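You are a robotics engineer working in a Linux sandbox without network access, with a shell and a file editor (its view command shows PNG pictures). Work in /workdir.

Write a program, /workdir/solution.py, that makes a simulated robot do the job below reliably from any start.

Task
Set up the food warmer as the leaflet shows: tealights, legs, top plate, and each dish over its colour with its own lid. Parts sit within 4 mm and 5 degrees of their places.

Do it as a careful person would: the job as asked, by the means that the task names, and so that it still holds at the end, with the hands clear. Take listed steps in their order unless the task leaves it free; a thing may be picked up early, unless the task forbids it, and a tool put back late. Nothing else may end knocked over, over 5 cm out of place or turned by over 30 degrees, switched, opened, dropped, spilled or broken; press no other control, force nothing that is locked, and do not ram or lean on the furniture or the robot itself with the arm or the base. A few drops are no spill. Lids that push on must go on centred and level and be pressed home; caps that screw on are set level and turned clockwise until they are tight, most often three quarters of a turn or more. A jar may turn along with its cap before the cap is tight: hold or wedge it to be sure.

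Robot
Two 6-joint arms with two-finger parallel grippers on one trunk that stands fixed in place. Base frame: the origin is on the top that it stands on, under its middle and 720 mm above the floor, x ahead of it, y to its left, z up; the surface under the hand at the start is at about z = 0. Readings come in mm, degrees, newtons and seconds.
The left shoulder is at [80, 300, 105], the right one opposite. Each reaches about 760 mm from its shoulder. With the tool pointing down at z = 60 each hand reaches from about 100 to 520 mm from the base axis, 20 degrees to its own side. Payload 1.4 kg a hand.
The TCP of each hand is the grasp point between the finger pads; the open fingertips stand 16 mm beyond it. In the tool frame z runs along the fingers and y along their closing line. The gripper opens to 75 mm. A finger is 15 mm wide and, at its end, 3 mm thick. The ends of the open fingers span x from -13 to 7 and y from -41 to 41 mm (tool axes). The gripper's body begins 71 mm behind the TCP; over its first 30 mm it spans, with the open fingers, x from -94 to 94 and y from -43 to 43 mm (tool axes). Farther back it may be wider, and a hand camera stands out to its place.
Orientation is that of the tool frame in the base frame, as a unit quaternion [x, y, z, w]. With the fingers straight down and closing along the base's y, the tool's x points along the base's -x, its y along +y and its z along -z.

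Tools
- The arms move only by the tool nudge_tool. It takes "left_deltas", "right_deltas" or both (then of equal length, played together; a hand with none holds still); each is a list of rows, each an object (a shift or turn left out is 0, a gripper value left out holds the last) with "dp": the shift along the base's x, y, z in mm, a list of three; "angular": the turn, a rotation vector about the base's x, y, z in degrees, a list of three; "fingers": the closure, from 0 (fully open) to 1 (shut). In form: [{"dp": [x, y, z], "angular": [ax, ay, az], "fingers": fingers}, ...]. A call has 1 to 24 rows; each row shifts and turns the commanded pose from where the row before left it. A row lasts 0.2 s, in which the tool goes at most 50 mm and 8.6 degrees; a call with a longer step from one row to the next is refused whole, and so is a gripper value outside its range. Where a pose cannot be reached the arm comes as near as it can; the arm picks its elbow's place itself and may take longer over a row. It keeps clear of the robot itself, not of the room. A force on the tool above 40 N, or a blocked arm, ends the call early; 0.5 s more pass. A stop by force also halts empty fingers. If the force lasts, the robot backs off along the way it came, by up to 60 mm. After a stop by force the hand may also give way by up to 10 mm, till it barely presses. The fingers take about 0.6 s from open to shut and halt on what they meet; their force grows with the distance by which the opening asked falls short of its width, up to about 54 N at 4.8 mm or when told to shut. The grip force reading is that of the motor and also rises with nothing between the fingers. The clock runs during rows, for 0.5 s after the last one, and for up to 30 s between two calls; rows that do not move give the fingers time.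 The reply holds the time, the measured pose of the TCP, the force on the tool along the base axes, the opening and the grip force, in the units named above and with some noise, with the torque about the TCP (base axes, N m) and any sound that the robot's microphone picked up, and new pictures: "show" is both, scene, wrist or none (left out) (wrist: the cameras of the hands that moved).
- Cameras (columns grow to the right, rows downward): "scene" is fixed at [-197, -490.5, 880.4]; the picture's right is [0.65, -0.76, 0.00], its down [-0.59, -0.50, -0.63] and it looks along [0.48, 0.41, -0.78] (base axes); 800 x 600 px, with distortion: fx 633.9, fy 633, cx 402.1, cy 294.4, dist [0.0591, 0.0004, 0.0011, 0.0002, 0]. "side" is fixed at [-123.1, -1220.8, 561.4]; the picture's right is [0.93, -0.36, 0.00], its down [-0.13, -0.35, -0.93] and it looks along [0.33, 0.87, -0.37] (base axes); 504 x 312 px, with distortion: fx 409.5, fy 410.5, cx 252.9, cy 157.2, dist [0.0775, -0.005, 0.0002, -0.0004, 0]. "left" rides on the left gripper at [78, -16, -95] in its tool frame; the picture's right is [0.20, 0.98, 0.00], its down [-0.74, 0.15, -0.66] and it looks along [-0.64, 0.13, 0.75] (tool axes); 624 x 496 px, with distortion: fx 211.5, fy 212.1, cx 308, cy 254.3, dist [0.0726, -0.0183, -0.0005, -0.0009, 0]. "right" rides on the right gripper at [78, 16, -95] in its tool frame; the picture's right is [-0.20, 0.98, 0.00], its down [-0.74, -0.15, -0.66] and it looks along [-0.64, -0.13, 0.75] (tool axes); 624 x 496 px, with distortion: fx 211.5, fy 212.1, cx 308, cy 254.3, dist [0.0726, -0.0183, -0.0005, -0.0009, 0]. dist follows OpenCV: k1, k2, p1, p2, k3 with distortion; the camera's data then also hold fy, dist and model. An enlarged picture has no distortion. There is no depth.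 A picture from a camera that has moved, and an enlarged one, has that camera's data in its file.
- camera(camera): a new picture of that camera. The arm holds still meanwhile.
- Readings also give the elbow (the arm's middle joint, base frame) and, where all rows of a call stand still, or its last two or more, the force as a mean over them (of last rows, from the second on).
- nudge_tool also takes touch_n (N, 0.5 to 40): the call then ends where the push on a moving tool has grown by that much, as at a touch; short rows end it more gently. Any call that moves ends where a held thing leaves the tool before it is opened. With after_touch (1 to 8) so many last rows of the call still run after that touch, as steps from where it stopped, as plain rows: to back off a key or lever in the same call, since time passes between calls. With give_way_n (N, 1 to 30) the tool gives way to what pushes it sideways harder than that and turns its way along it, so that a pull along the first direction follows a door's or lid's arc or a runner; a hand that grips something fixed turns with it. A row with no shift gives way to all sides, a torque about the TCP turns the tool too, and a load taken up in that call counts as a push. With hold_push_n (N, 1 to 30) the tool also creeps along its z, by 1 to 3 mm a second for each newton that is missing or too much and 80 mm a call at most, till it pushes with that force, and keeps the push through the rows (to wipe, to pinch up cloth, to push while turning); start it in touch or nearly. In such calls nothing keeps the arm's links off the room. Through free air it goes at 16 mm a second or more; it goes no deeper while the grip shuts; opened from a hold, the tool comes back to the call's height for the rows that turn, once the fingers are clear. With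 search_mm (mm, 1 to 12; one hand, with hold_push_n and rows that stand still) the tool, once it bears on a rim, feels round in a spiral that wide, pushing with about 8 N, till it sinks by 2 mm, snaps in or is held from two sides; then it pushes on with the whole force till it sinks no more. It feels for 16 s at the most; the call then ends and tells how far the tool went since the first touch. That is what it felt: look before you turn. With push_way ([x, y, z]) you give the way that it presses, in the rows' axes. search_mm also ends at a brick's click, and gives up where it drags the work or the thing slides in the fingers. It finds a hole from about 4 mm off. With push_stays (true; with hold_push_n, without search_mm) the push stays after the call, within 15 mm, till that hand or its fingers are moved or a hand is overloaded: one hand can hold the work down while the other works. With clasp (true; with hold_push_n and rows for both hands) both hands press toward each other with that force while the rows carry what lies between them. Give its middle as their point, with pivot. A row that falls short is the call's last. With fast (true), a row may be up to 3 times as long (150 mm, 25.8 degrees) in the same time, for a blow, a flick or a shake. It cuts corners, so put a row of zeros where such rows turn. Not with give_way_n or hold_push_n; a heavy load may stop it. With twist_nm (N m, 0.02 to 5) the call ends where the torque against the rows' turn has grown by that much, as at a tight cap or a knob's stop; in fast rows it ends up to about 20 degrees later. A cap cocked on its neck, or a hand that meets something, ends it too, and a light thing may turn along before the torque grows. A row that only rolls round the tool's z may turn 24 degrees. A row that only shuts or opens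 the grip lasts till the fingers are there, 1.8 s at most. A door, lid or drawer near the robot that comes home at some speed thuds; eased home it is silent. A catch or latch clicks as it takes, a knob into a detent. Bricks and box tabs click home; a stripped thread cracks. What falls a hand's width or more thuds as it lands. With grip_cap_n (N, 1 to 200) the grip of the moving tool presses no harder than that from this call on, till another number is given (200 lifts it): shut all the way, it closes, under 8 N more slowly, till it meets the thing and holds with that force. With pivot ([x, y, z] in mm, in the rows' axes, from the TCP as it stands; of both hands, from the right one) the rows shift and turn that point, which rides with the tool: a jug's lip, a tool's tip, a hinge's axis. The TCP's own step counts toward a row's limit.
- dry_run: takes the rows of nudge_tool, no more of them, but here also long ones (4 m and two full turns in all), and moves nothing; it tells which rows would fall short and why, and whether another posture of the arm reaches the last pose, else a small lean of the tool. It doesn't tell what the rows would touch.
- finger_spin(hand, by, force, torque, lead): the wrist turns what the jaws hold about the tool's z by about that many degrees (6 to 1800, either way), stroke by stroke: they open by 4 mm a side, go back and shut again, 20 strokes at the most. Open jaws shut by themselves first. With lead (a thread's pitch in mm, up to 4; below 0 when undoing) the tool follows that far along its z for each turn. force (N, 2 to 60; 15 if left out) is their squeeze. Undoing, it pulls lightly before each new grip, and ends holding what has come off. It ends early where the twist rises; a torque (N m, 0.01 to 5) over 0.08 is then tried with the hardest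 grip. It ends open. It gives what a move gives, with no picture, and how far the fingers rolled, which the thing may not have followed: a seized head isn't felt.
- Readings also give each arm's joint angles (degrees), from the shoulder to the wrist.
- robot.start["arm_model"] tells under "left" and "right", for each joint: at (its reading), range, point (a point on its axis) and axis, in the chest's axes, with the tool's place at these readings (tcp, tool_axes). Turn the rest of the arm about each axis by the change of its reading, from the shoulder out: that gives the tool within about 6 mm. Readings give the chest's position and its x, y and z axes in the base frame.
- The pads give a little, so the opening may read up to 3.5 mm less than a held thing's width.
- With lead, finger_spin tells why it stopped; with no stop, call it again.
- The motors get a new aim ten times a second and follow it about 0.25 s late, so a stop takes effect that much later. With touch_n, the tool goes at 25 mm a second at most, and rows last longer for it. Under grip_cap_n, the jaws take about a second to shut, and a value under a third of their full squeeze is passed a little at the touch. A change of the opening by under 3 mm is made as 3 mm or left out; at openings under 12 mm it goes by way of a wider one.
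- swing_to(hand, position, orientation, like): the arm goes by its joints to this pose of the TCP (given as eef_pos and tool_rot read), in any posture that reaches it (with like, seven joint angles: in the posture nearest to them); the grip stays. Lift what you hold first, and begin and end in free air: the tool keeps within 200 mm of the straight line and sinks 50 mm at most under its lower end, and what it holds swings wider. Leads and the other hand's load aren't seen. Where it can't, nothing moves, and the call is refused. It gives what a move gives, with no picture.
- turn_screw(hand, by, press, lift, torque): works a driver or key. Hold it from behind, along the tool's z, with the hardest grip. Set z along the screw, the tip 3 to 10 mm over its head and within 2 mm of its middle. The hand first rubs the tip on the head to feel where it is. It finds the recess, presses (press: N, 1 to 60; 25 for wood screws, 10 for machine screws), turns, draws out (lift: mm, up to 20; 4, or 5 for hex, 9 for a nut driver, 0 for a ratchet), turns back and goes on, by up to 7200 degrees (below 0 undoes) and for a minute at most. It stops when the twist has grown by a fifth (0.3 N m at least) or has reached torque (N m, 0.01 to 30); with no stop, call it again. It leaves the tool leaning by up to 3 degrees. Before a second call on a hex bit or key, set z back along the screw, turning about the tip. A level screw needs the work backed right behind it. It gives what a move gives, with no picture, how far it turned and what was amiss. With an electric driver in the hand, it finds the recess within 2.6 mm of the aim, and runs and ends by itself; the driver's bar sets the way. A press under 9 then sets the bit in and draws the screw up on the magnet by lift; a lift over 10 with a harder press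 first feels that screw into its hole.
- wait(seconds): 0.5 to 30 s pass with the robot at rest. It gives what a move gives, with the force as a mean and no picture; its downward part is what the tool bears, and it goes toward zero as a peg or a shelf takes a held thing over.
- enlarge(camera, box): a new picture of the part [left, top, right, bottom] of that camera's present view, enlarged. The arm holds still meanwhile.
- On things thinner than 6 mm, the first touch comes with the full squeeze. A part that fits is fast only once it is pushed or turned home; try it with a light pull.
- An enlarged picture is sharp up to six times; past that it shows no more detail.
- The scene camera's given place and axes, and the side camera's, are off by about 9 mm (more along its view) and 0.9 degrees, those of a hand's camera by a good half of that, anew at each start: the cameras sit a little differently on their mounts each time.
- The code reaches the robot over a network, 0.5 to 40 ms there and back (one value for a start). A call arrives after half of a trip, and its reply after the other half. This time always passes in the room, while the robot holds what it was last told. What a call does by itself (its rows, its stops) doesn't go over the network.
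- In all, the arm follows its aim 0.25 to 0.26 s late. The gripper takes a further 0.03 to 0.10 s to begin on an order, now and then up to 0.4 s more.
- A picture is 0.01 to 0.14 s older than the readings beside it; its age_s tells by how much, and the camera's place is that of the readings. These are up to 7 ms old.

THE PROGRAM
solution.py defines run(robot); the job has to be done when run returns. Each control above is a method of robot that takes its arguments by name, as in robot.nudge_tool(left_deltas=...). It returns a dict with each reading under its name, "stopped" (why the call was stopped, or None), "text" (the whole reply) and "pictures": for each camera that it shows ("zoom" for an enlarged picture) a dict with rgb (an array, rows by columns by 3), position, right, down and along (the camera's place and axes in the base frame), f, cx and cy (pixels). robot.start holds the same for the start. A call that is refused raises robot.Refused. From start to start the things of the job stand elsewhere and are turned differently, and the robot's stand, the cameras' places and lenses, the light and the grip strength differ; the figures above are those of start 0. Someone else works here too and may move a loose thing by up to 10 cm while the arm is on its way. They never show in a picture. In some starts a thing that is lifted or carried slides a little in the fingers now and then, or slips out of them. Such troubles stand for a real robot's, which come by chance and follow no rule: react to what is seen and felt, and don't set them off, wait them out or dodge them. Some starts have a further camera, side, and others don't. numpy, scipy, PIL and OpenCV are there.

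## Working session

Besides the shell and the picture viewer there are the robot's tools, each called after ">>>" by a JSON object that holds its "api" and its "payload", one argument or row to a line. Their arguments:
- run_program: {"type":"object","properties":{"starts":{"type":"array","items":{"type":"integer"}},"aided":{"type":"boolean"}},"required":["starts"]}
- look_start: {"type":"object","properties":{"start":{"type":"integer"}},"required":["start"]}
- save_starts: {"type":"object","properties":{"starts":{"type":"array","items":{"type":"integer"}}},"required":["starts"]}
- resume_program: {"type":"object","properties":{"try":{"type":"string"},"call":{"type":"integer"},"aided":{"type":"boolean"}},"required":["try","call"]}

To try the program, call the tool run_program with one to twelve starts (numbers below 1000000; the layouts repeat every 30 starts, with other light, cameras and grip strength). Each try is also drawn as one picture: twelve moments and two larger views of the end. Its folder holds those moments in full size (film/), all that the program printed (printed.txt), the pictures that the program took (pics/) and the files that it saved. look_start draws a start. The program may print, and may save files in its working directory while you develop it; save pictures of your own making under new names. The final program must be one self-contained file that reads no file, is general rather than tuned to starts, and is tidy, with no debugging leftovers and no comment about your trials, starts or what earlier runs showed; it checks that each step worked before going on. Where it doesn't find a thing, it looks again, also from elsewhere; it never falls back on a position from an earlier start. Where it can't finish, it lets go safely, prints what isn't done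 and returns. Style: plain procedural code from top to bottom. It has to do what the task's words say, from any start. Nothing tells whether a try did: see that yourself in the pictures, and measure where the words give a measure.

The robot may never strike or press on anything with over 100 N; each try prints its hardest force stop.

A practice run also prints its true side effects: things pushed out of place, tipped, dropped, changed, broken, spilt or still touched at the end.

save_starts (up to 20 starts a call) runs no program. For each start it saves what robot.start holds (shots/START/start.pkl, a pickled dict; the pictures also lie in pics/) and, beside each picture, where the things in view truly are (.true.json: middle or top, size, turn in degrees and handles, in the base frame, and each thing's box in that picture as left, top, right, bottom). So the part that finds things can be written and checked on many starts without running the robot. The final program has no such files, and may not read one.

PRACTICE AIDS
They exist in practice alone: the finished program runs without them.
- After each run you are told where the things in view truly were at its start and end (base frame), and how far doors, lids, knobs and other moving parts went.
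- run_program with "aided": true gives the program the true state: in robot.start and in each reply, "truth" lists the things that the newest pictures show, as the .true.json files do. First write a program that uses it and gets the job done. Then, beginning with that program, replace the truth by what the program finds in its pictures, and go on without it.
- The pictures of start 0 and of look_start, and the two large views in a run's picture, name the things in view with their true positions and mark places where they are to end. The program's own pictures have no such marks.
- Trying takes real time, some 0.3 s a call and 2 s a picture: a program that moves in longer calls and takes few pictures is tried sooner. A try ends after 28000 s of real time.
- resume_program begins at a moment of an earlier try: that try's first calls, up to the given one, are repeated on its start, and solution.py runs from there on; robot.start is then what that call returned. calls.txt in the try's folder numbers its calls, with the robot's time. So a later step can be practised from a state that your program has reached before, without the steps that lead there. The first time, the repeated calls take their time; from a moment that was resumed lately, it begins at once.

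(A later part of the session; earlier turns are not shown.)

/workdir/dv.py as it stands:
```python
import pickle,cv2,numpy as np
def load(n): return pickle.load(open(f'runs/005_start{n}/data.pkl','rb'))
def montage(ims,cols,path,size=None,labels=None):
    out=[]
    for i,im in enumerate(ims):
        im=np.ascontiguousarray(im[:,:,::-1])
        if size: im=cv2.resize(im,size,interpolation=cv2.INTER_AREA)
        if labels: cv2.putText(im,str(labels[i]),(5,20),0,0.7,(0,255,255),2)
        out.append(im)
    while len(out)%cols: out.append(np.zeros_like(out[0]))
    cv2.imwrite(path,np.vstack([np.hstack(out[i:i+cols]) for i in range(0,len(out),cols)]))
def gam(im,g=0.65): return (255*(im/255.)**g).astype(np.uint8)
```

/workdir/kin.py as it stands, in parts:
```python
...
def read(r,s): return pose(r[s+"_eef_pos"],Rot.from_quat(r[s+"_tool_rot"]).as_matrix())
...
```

View /workdir/tmp/a.png

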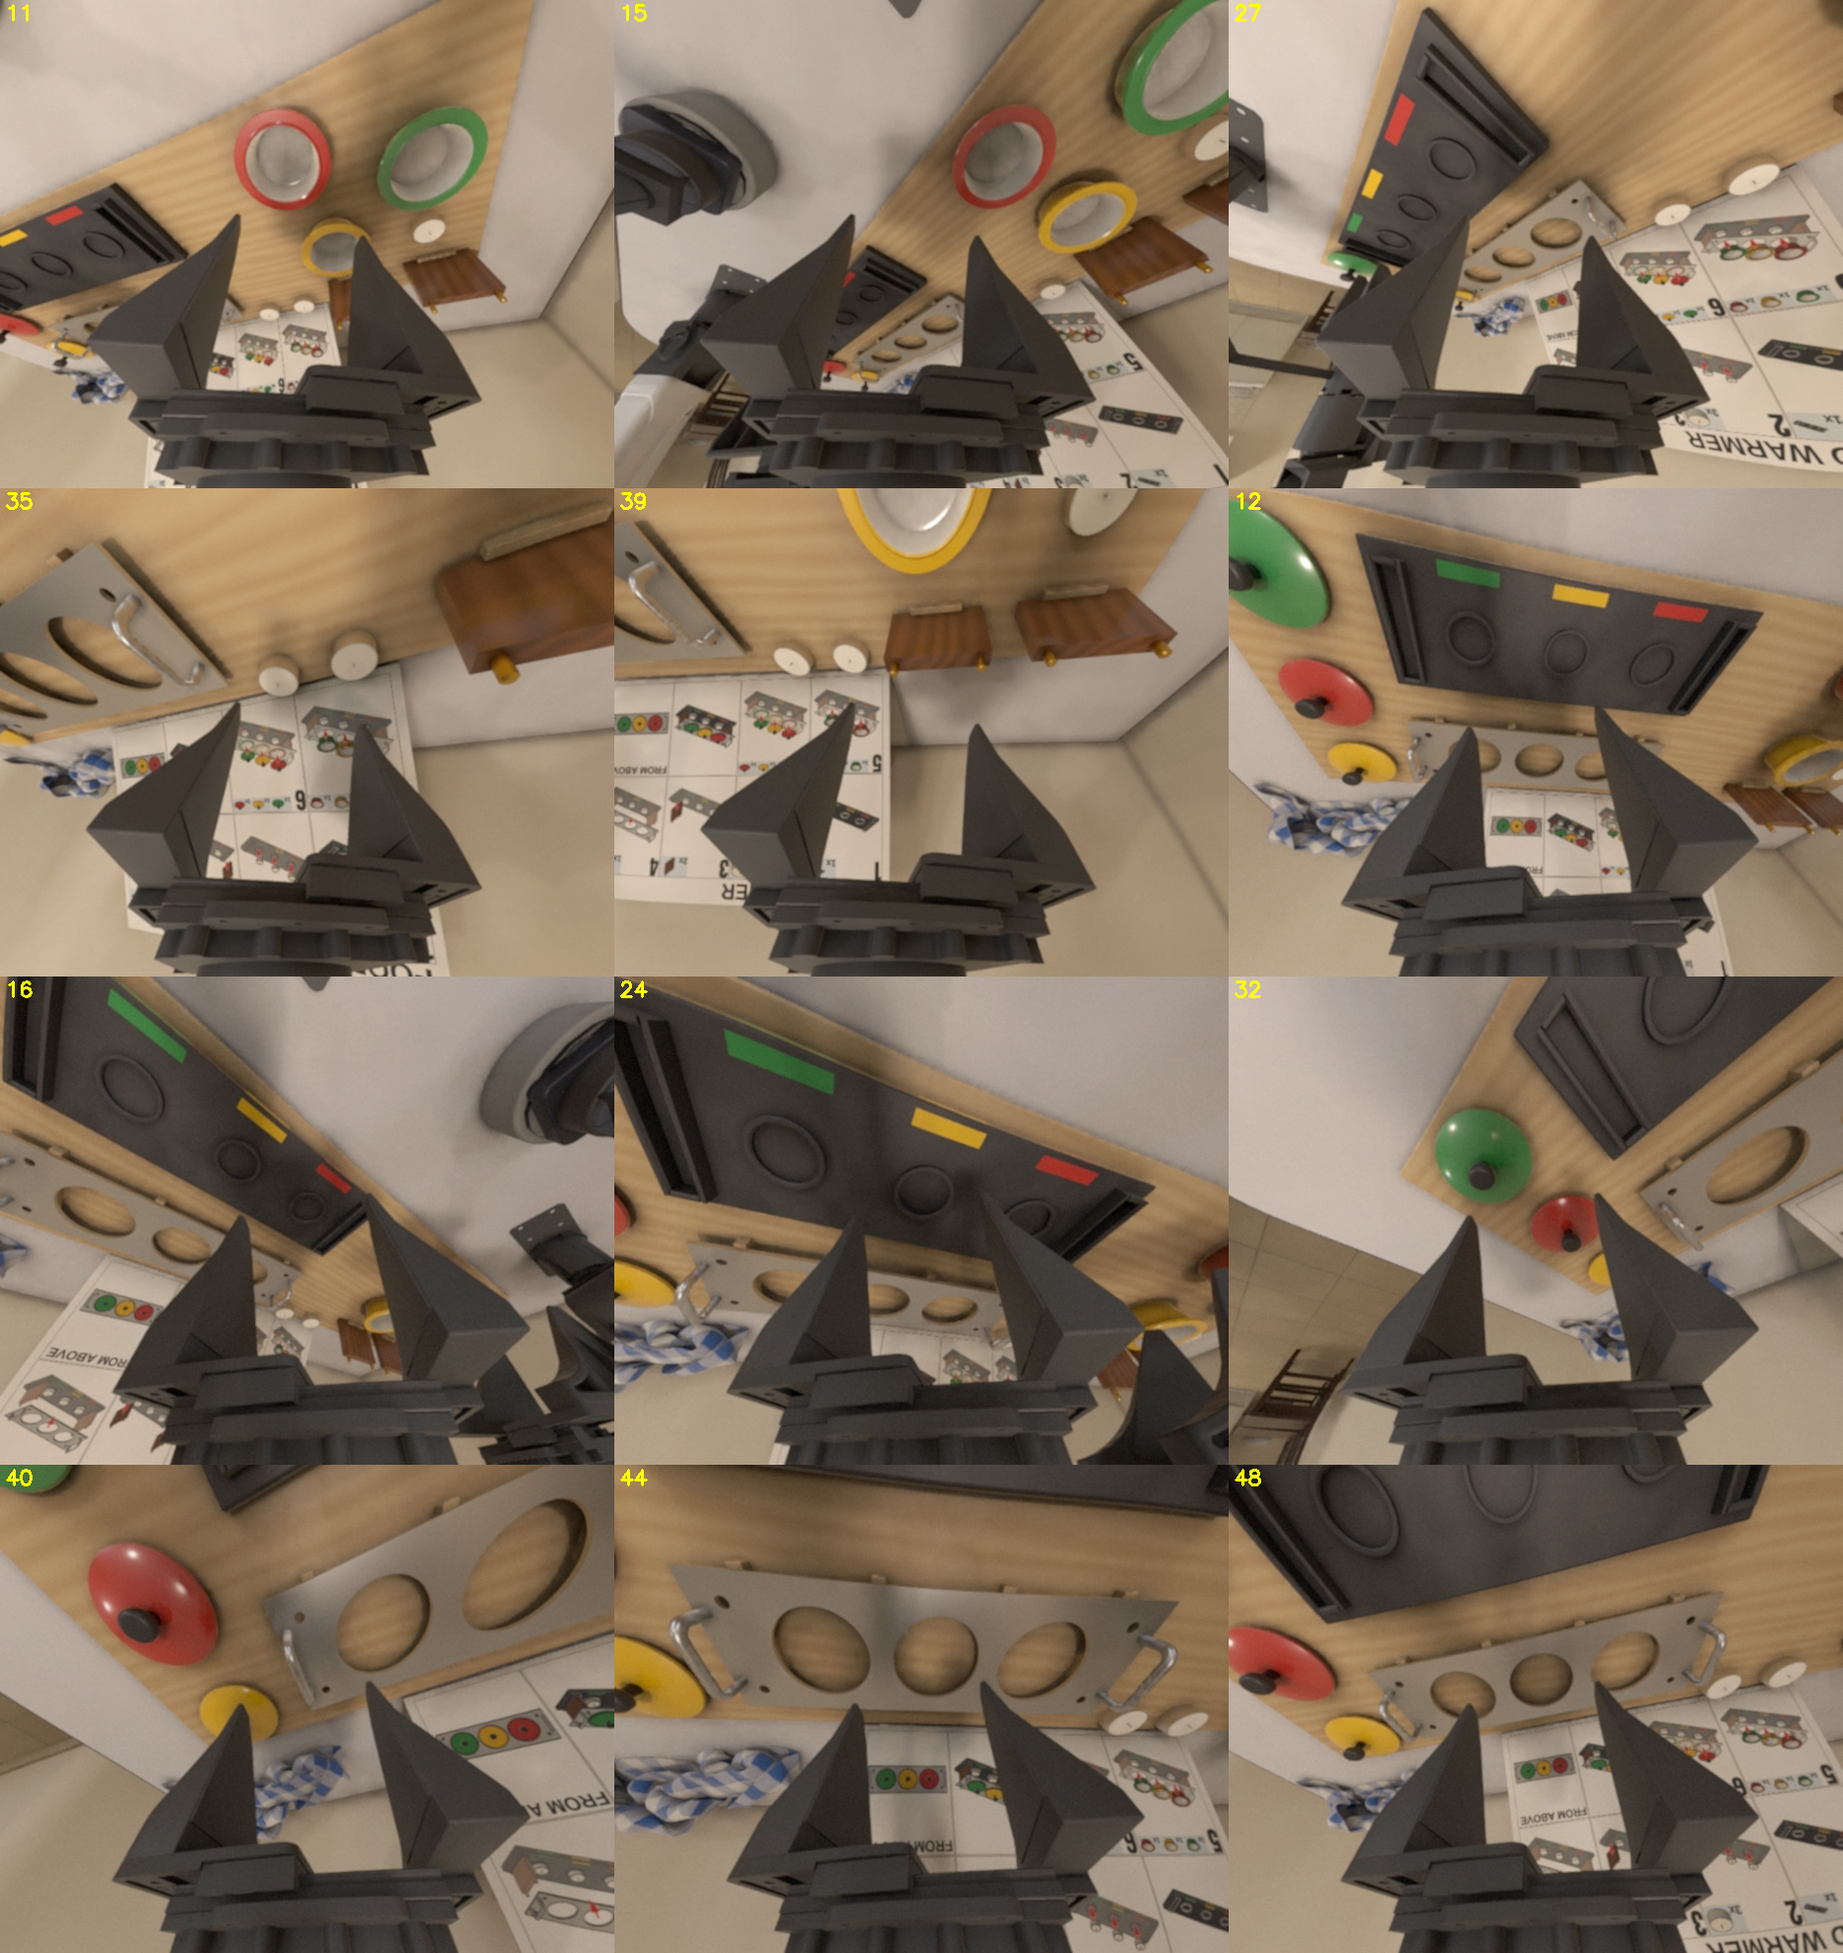

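```bash
cd /workdir && python3 -c "
from dv import *
d=load(2)['data'];e=load(9)['data']
montage([gam(x['pic']['rgb'],0.7) for x in (d[3],d[4],d[5],e[9])],2,'tmp/a.png',(800,600))
print([x['pic']['rgb'].shape for x in d[3:15]])
"
```

```text
[(602, 800, 3), (602, 800, 3), (602, 800, 3), (602, 800, 3), (602, 800, 3), (602, 800, 3), (602, 800, 3), (602, 800, 3), (496, 624, 3), (496, 624, 3), (497, 624, 3), (497, 624, 3)]
```

View /workdir/tmp/a.png

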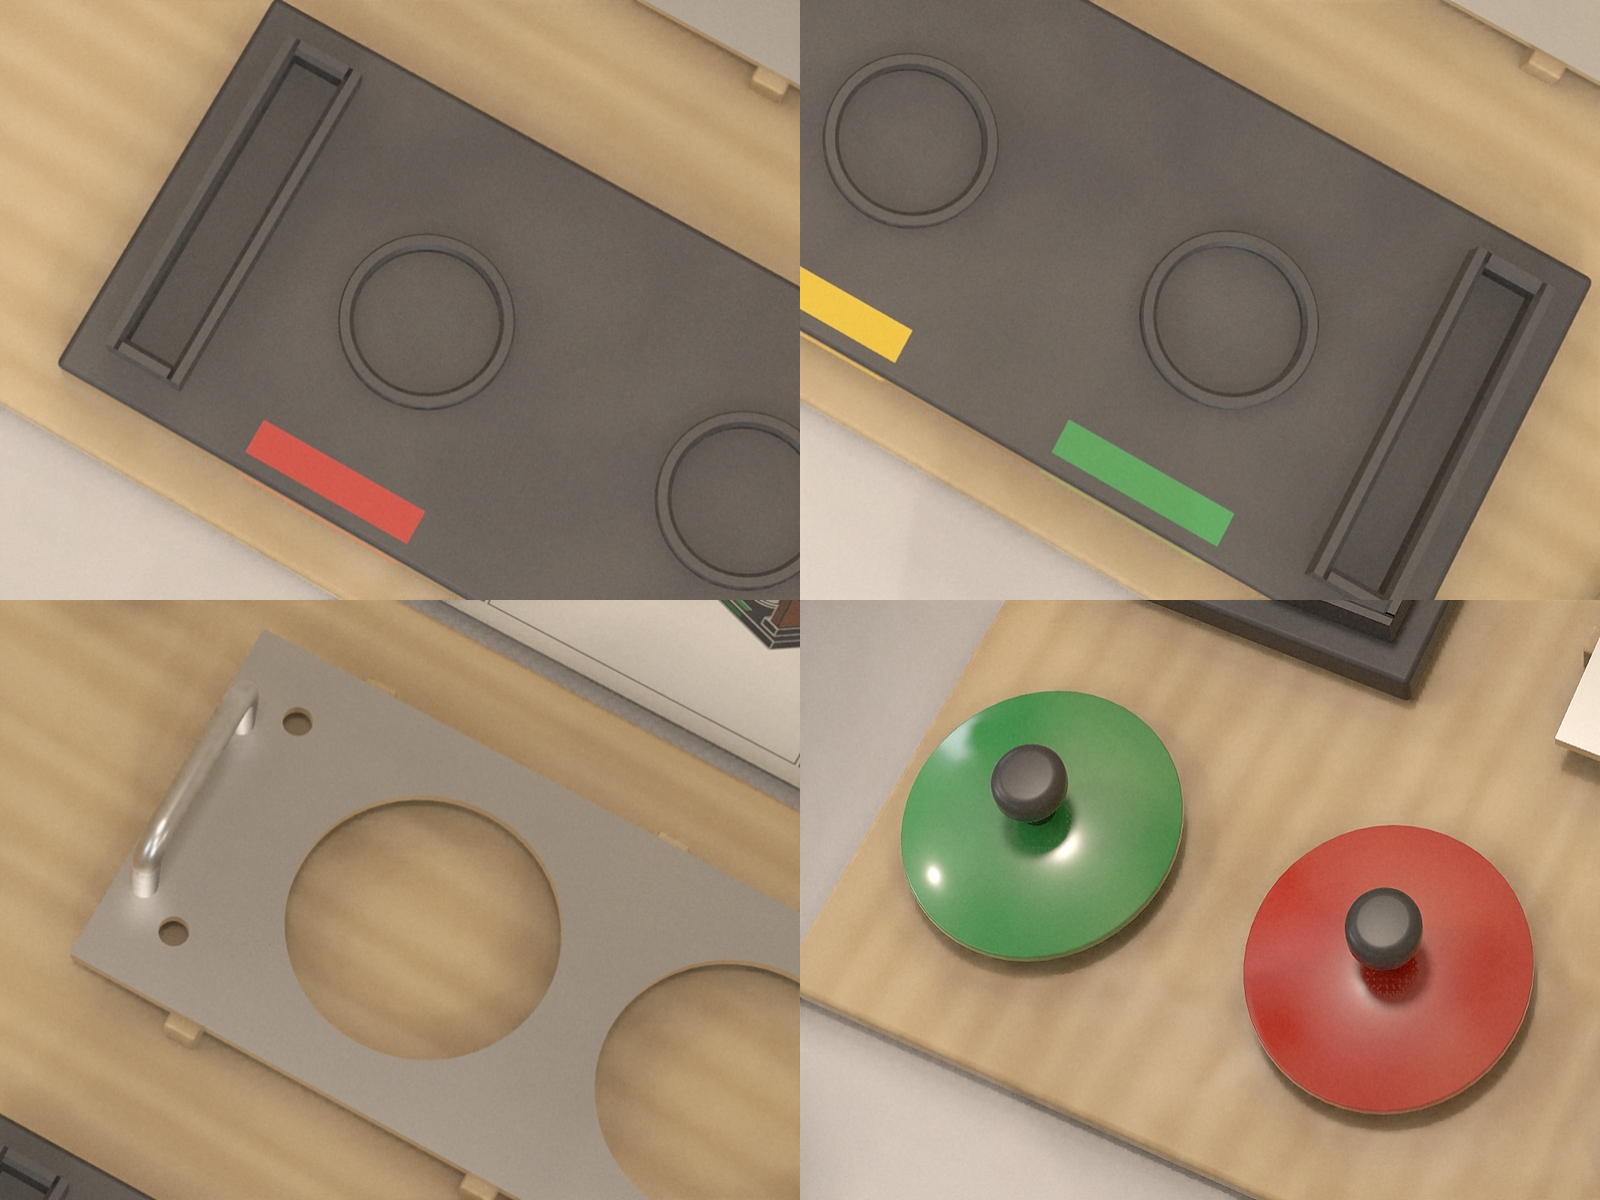

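```bash
cd /workdir && cat >> dv.py <<'EOF'
def bp(p,u,v,z):
    d=p['right']*(u-p['cx'])/p['f']+p['down']*(v-p['cy'])/p.get('fy',p['f'])+p['along']
    return p['position']+d*(z-p['position'][2])/d[2]
def pr(p,X):
    d=np.asarray(X,float)-p['position'];z=d@p['along']
    return np.stack([p['cx']+p['f']*(d@p['right'])/z,p['cy']+p['f']*(d@p['down'])/z],-1)
EOF
python3 -c "
from dv import *
np.set_printoptions(precision=1,suppress=True)
d=load(2)['data']
k=602/600
p=d[3]['pic']
for n,u,v,z in [('corner near',58,362,22),('corner far',276,0,22),('red',264,420,22),('red',425,512,22),('red',408,544,22),('red',246,452,22),('ringL',339,322,26),('ringR',515,322,26),('ringLi',351,322,26),('ringRi',503,322,26),('ring2L',655,500,26),('slot',294,40,34),('slot',361,72,34),('slot',180,388,34),('slot',108,348,34),('floor',296,65,22),('floor',337,87,22),('floor',168,363,22),('floor',129,341,22)]:
    print(n,bp(p,u,v*k,z))
p=d[4]['pic']
for n,u,v,z in [('corner',1591,279,22),('green',1068,420,22),('green',1234,514,22),('green',1217,546,22),('green',1052,452,22),('yel',913,331,22),('yel',895,363,22),('ringL',1142,320,26),('ringR',1319,320,26),('ringL',824,140,26),('ringR',998,140,26)]:
    print(n,bp(p,u-800,v*k,z))
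p=d[5]['pic']
for n,u,v,z in [('corner',263,629,23),('corner',72,953,23),('hole',297,721,23),('hole',173,931,23),('holeL',158,931,23),('holeR',189,931,23),('bigL',285,928,23),('bigR',561,928,23),('big2L',595,1092,23),('foot',146,886,23),('foot',247,726,23),('footL',133,886,23),('footR',158,886,23)]:
    print(n,bp(p,u,(v-600)*k,z))
"
```

```text
corner near [179.  -17.4  22. ]
corner far [297.5 -17.2  22. ]
red [193.5 -74.2  22. ]
red [ 193.7 -124.5   22. ]
red [ 183.9 -124.8   22. ]
red [183.5 -74.4  22. ]
ringL [226.6 -78.6  26. ]
ringR [ 250.7 -120.1   26. ]
ringLi [228.2 -81.4  26. ]
ringRi [ 249.1 -117.2   26. ]
ring2L [ 227.2 -176.6   26. ]
slot [287.5 -28.9  34. ]
slot [288.9 -49.5  34. ]
slot [188.1 -51.2  34. ]
slot [187.8 -28.8  34. ]
floor [284.1 -31.5  22. ]
floor [284.4 -44.5  22. ]
floor [193.9 -43.6  22. ]
floor [193.8 -31.2  22. ]
corner [ 300.3 -377.6   22. ]
green [ 194.4 -271.3   22. ]
green [ 194.8 -321.9   22. ]
green [ 185.  -321.9   22. ]
green [ 184.6 -271.6   22. ]
yel [ 194.3 -223.4   22. ]
yel [ 184.2 -223.3   22. ]
ringL [ 227.8 -275.8   26. ]
ringR [ 252.1 -317.5   26. ]
ringL [ 227.4 -176.9   26. ]
ringR [ 251.6 -218.4   26. ]
corner [461. -15.  23.]
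corner [348.6 -16.3  23. ]
hole [441.3 -37.2  23. ]
hole [368.6 -37.7  23. ]
holeL [366.5 -34.   23. ]
holeR [370.9 -41.6  23. ]
bigL [385.2 -64.6  23. ]
bigR [ 424.4 -131.9   23. ]
big2L [ 386.8 -162.8   23. ]
foot [376.4 -24.5  23. ]
foot [432.7 -25.6  23. ]
footL [374.5 -21.3  23. ]
footR [378.1 -27.4  23. ]
```

```bash
cd /workdir && python3 -c "
from dv import *
d=load(9)['data']
idx=[71,59,67,73,61,69]
print([d[i]['r'][d[i]['cam']+'_opening'] for i in idx])
montage([cv2.resize(gam(d[i]['pic']['rgb'][200:440,70:550],0.55),None,fx=2,fy=2,interpolation=cv2.INTER_CUBIC) for i in [71,73,59,61,67,69]],2,'tmp/a.png',None,[71,73,59,61,67,69])
"
```

```text
[74.9, 37.9, 0.0, 74.9, 37.9, 0.0]
```

View /workdir/tmp/a.png

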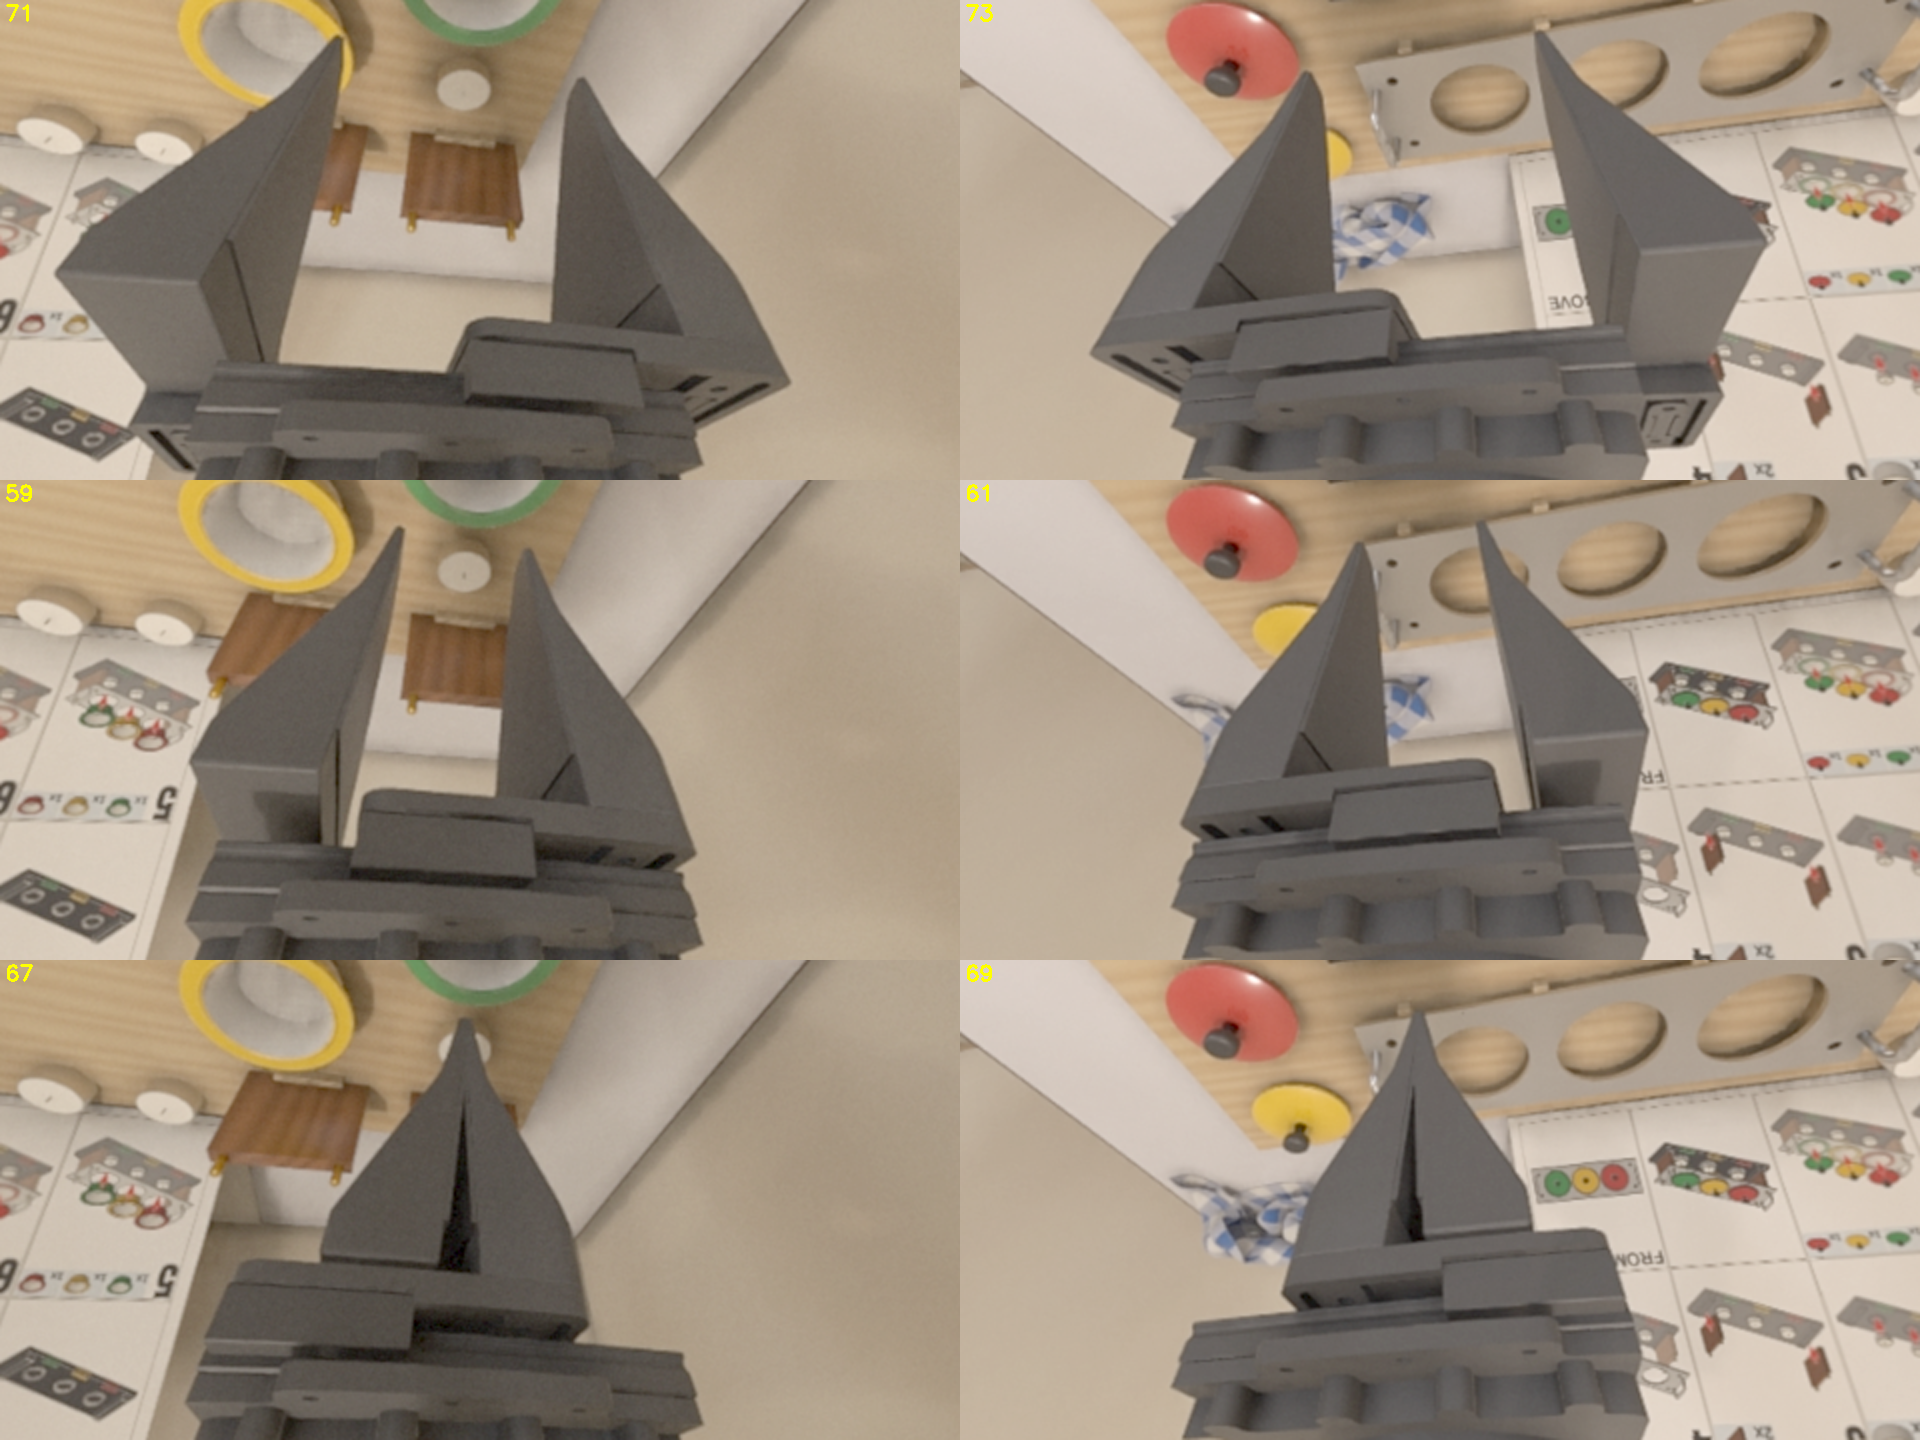

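```bash
cd /workdir && cat > t1.py <<'EOF'
from dv import *
from kin import *
np.set_printoptions(precision=3,suppress=True,linewidth=200)
ims=[]
for i in range(0,24):
    s=pickle.load(open(f'shots/{i}/start.pkl','rb'))
    p=s['pictures']['right']
    T=read(s,'right')
    if i<3:
        for side in ('left','right'):
            q=s['pictures'][side];T=read(s,side)
            print(T[:3,:3].T@(q['position']-T[:3,3]),[T[:3,:3].T@q[k] for k in('right','down','along')],q['f'],q['fy'],q['cx'],q['cy'],q['dist'])
    T=read(s,'right')
    Rc=np.array([p['right'],p['down'],p['along']])
    im=cv2.resize(gam(p['rgb'][190:290,220:410]),None,fx=2,fy=2,interpolation=cv2.INTER_CUBIC)
    for X in ([0,37.5,16],[0,-37.5,16],[0,37.5,0],[0,-37.5,0]):
        Xc=Rc@(T[:3,:3]@X+T[:3,3]-p['position'])
        uv=cv2.projectPoints(Xc[None],np.zeros(3),np.zeros(3),np.array([[p['f'],0,p['cx']],[0,p['fy'],p['cy']],[0,0,1]]),np.array(p['dist']))[0].ravel()
        cv2.circle(im,(int((uv[0]-220+.5)*2),int((uv[1]-190+.5)*2)),2,(255,0,255),-1)
    ims.append(im)
montage(ims[:16],4,'tmp/a.png',None,range(16))
EOF
python3 t1.py
```

```text
[ 78.005 -16.384 -95.091] [array([ 0.203,  0.979, -0.   ]), array([-0.738,  0.153, -0.657]), array([-0.644,  0.134,  0.754])] 211.5 212.1 308.0 254.3 [ 0.073 -0.018 -0.001 -0.001  0.   ]
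[ 77.57   16.184 -94.703] [array([-0.203,  0.979,  0.   ]), array([-0.738, -0.152, -0.658]), array([-0.644, -0.133,  0.753])] 211.5 212.1 308.0 254.3 [ 0.073 -0.018 -0.001 -0.001  0.   ]
[ 78.28  -16.339 -95.136] [array([0.203, 0.979, 0.   ]), array([-0.738,  0.153, -0.657]), array([-0.644,  0.133,  0.754])] 211.5 212.1 308.0 254.3 [ 0.073 -0.018 -0.001 -0.001  0.   ]
[ 77.572  16.383 -94.551] [array([-0.204,  0.979,  0.002]), array([-0.738, -0.152, -0.657]), array([-0.643, -0.135,  0.754])] 211.5 212.1 308.0 254.3 [ 0.073 -0.018 -0.001 -0.001  0.   ]
[ 77.821 -15.986 -95.548] [array([ 0.204,  0.979, -0.002]), array([-0.739,  0.153, -0.656]), array([-0.641,  0.135,  0.755])] 211.5 212.1 308.0 254.3 [ 0.073 -0.018 -0.001 -0.001  0.   ]
[ 77.791  15.592 -95.029] [array([-0.202,  0.979, -0.001]), array([-0.739, -0.153, -0.656]), array([-0.643, -0.132,  0.755])] 211.5 212.1 308.0 254.3 [ 0.073 -0.018 -0.001 -0.001  0.   ]
```

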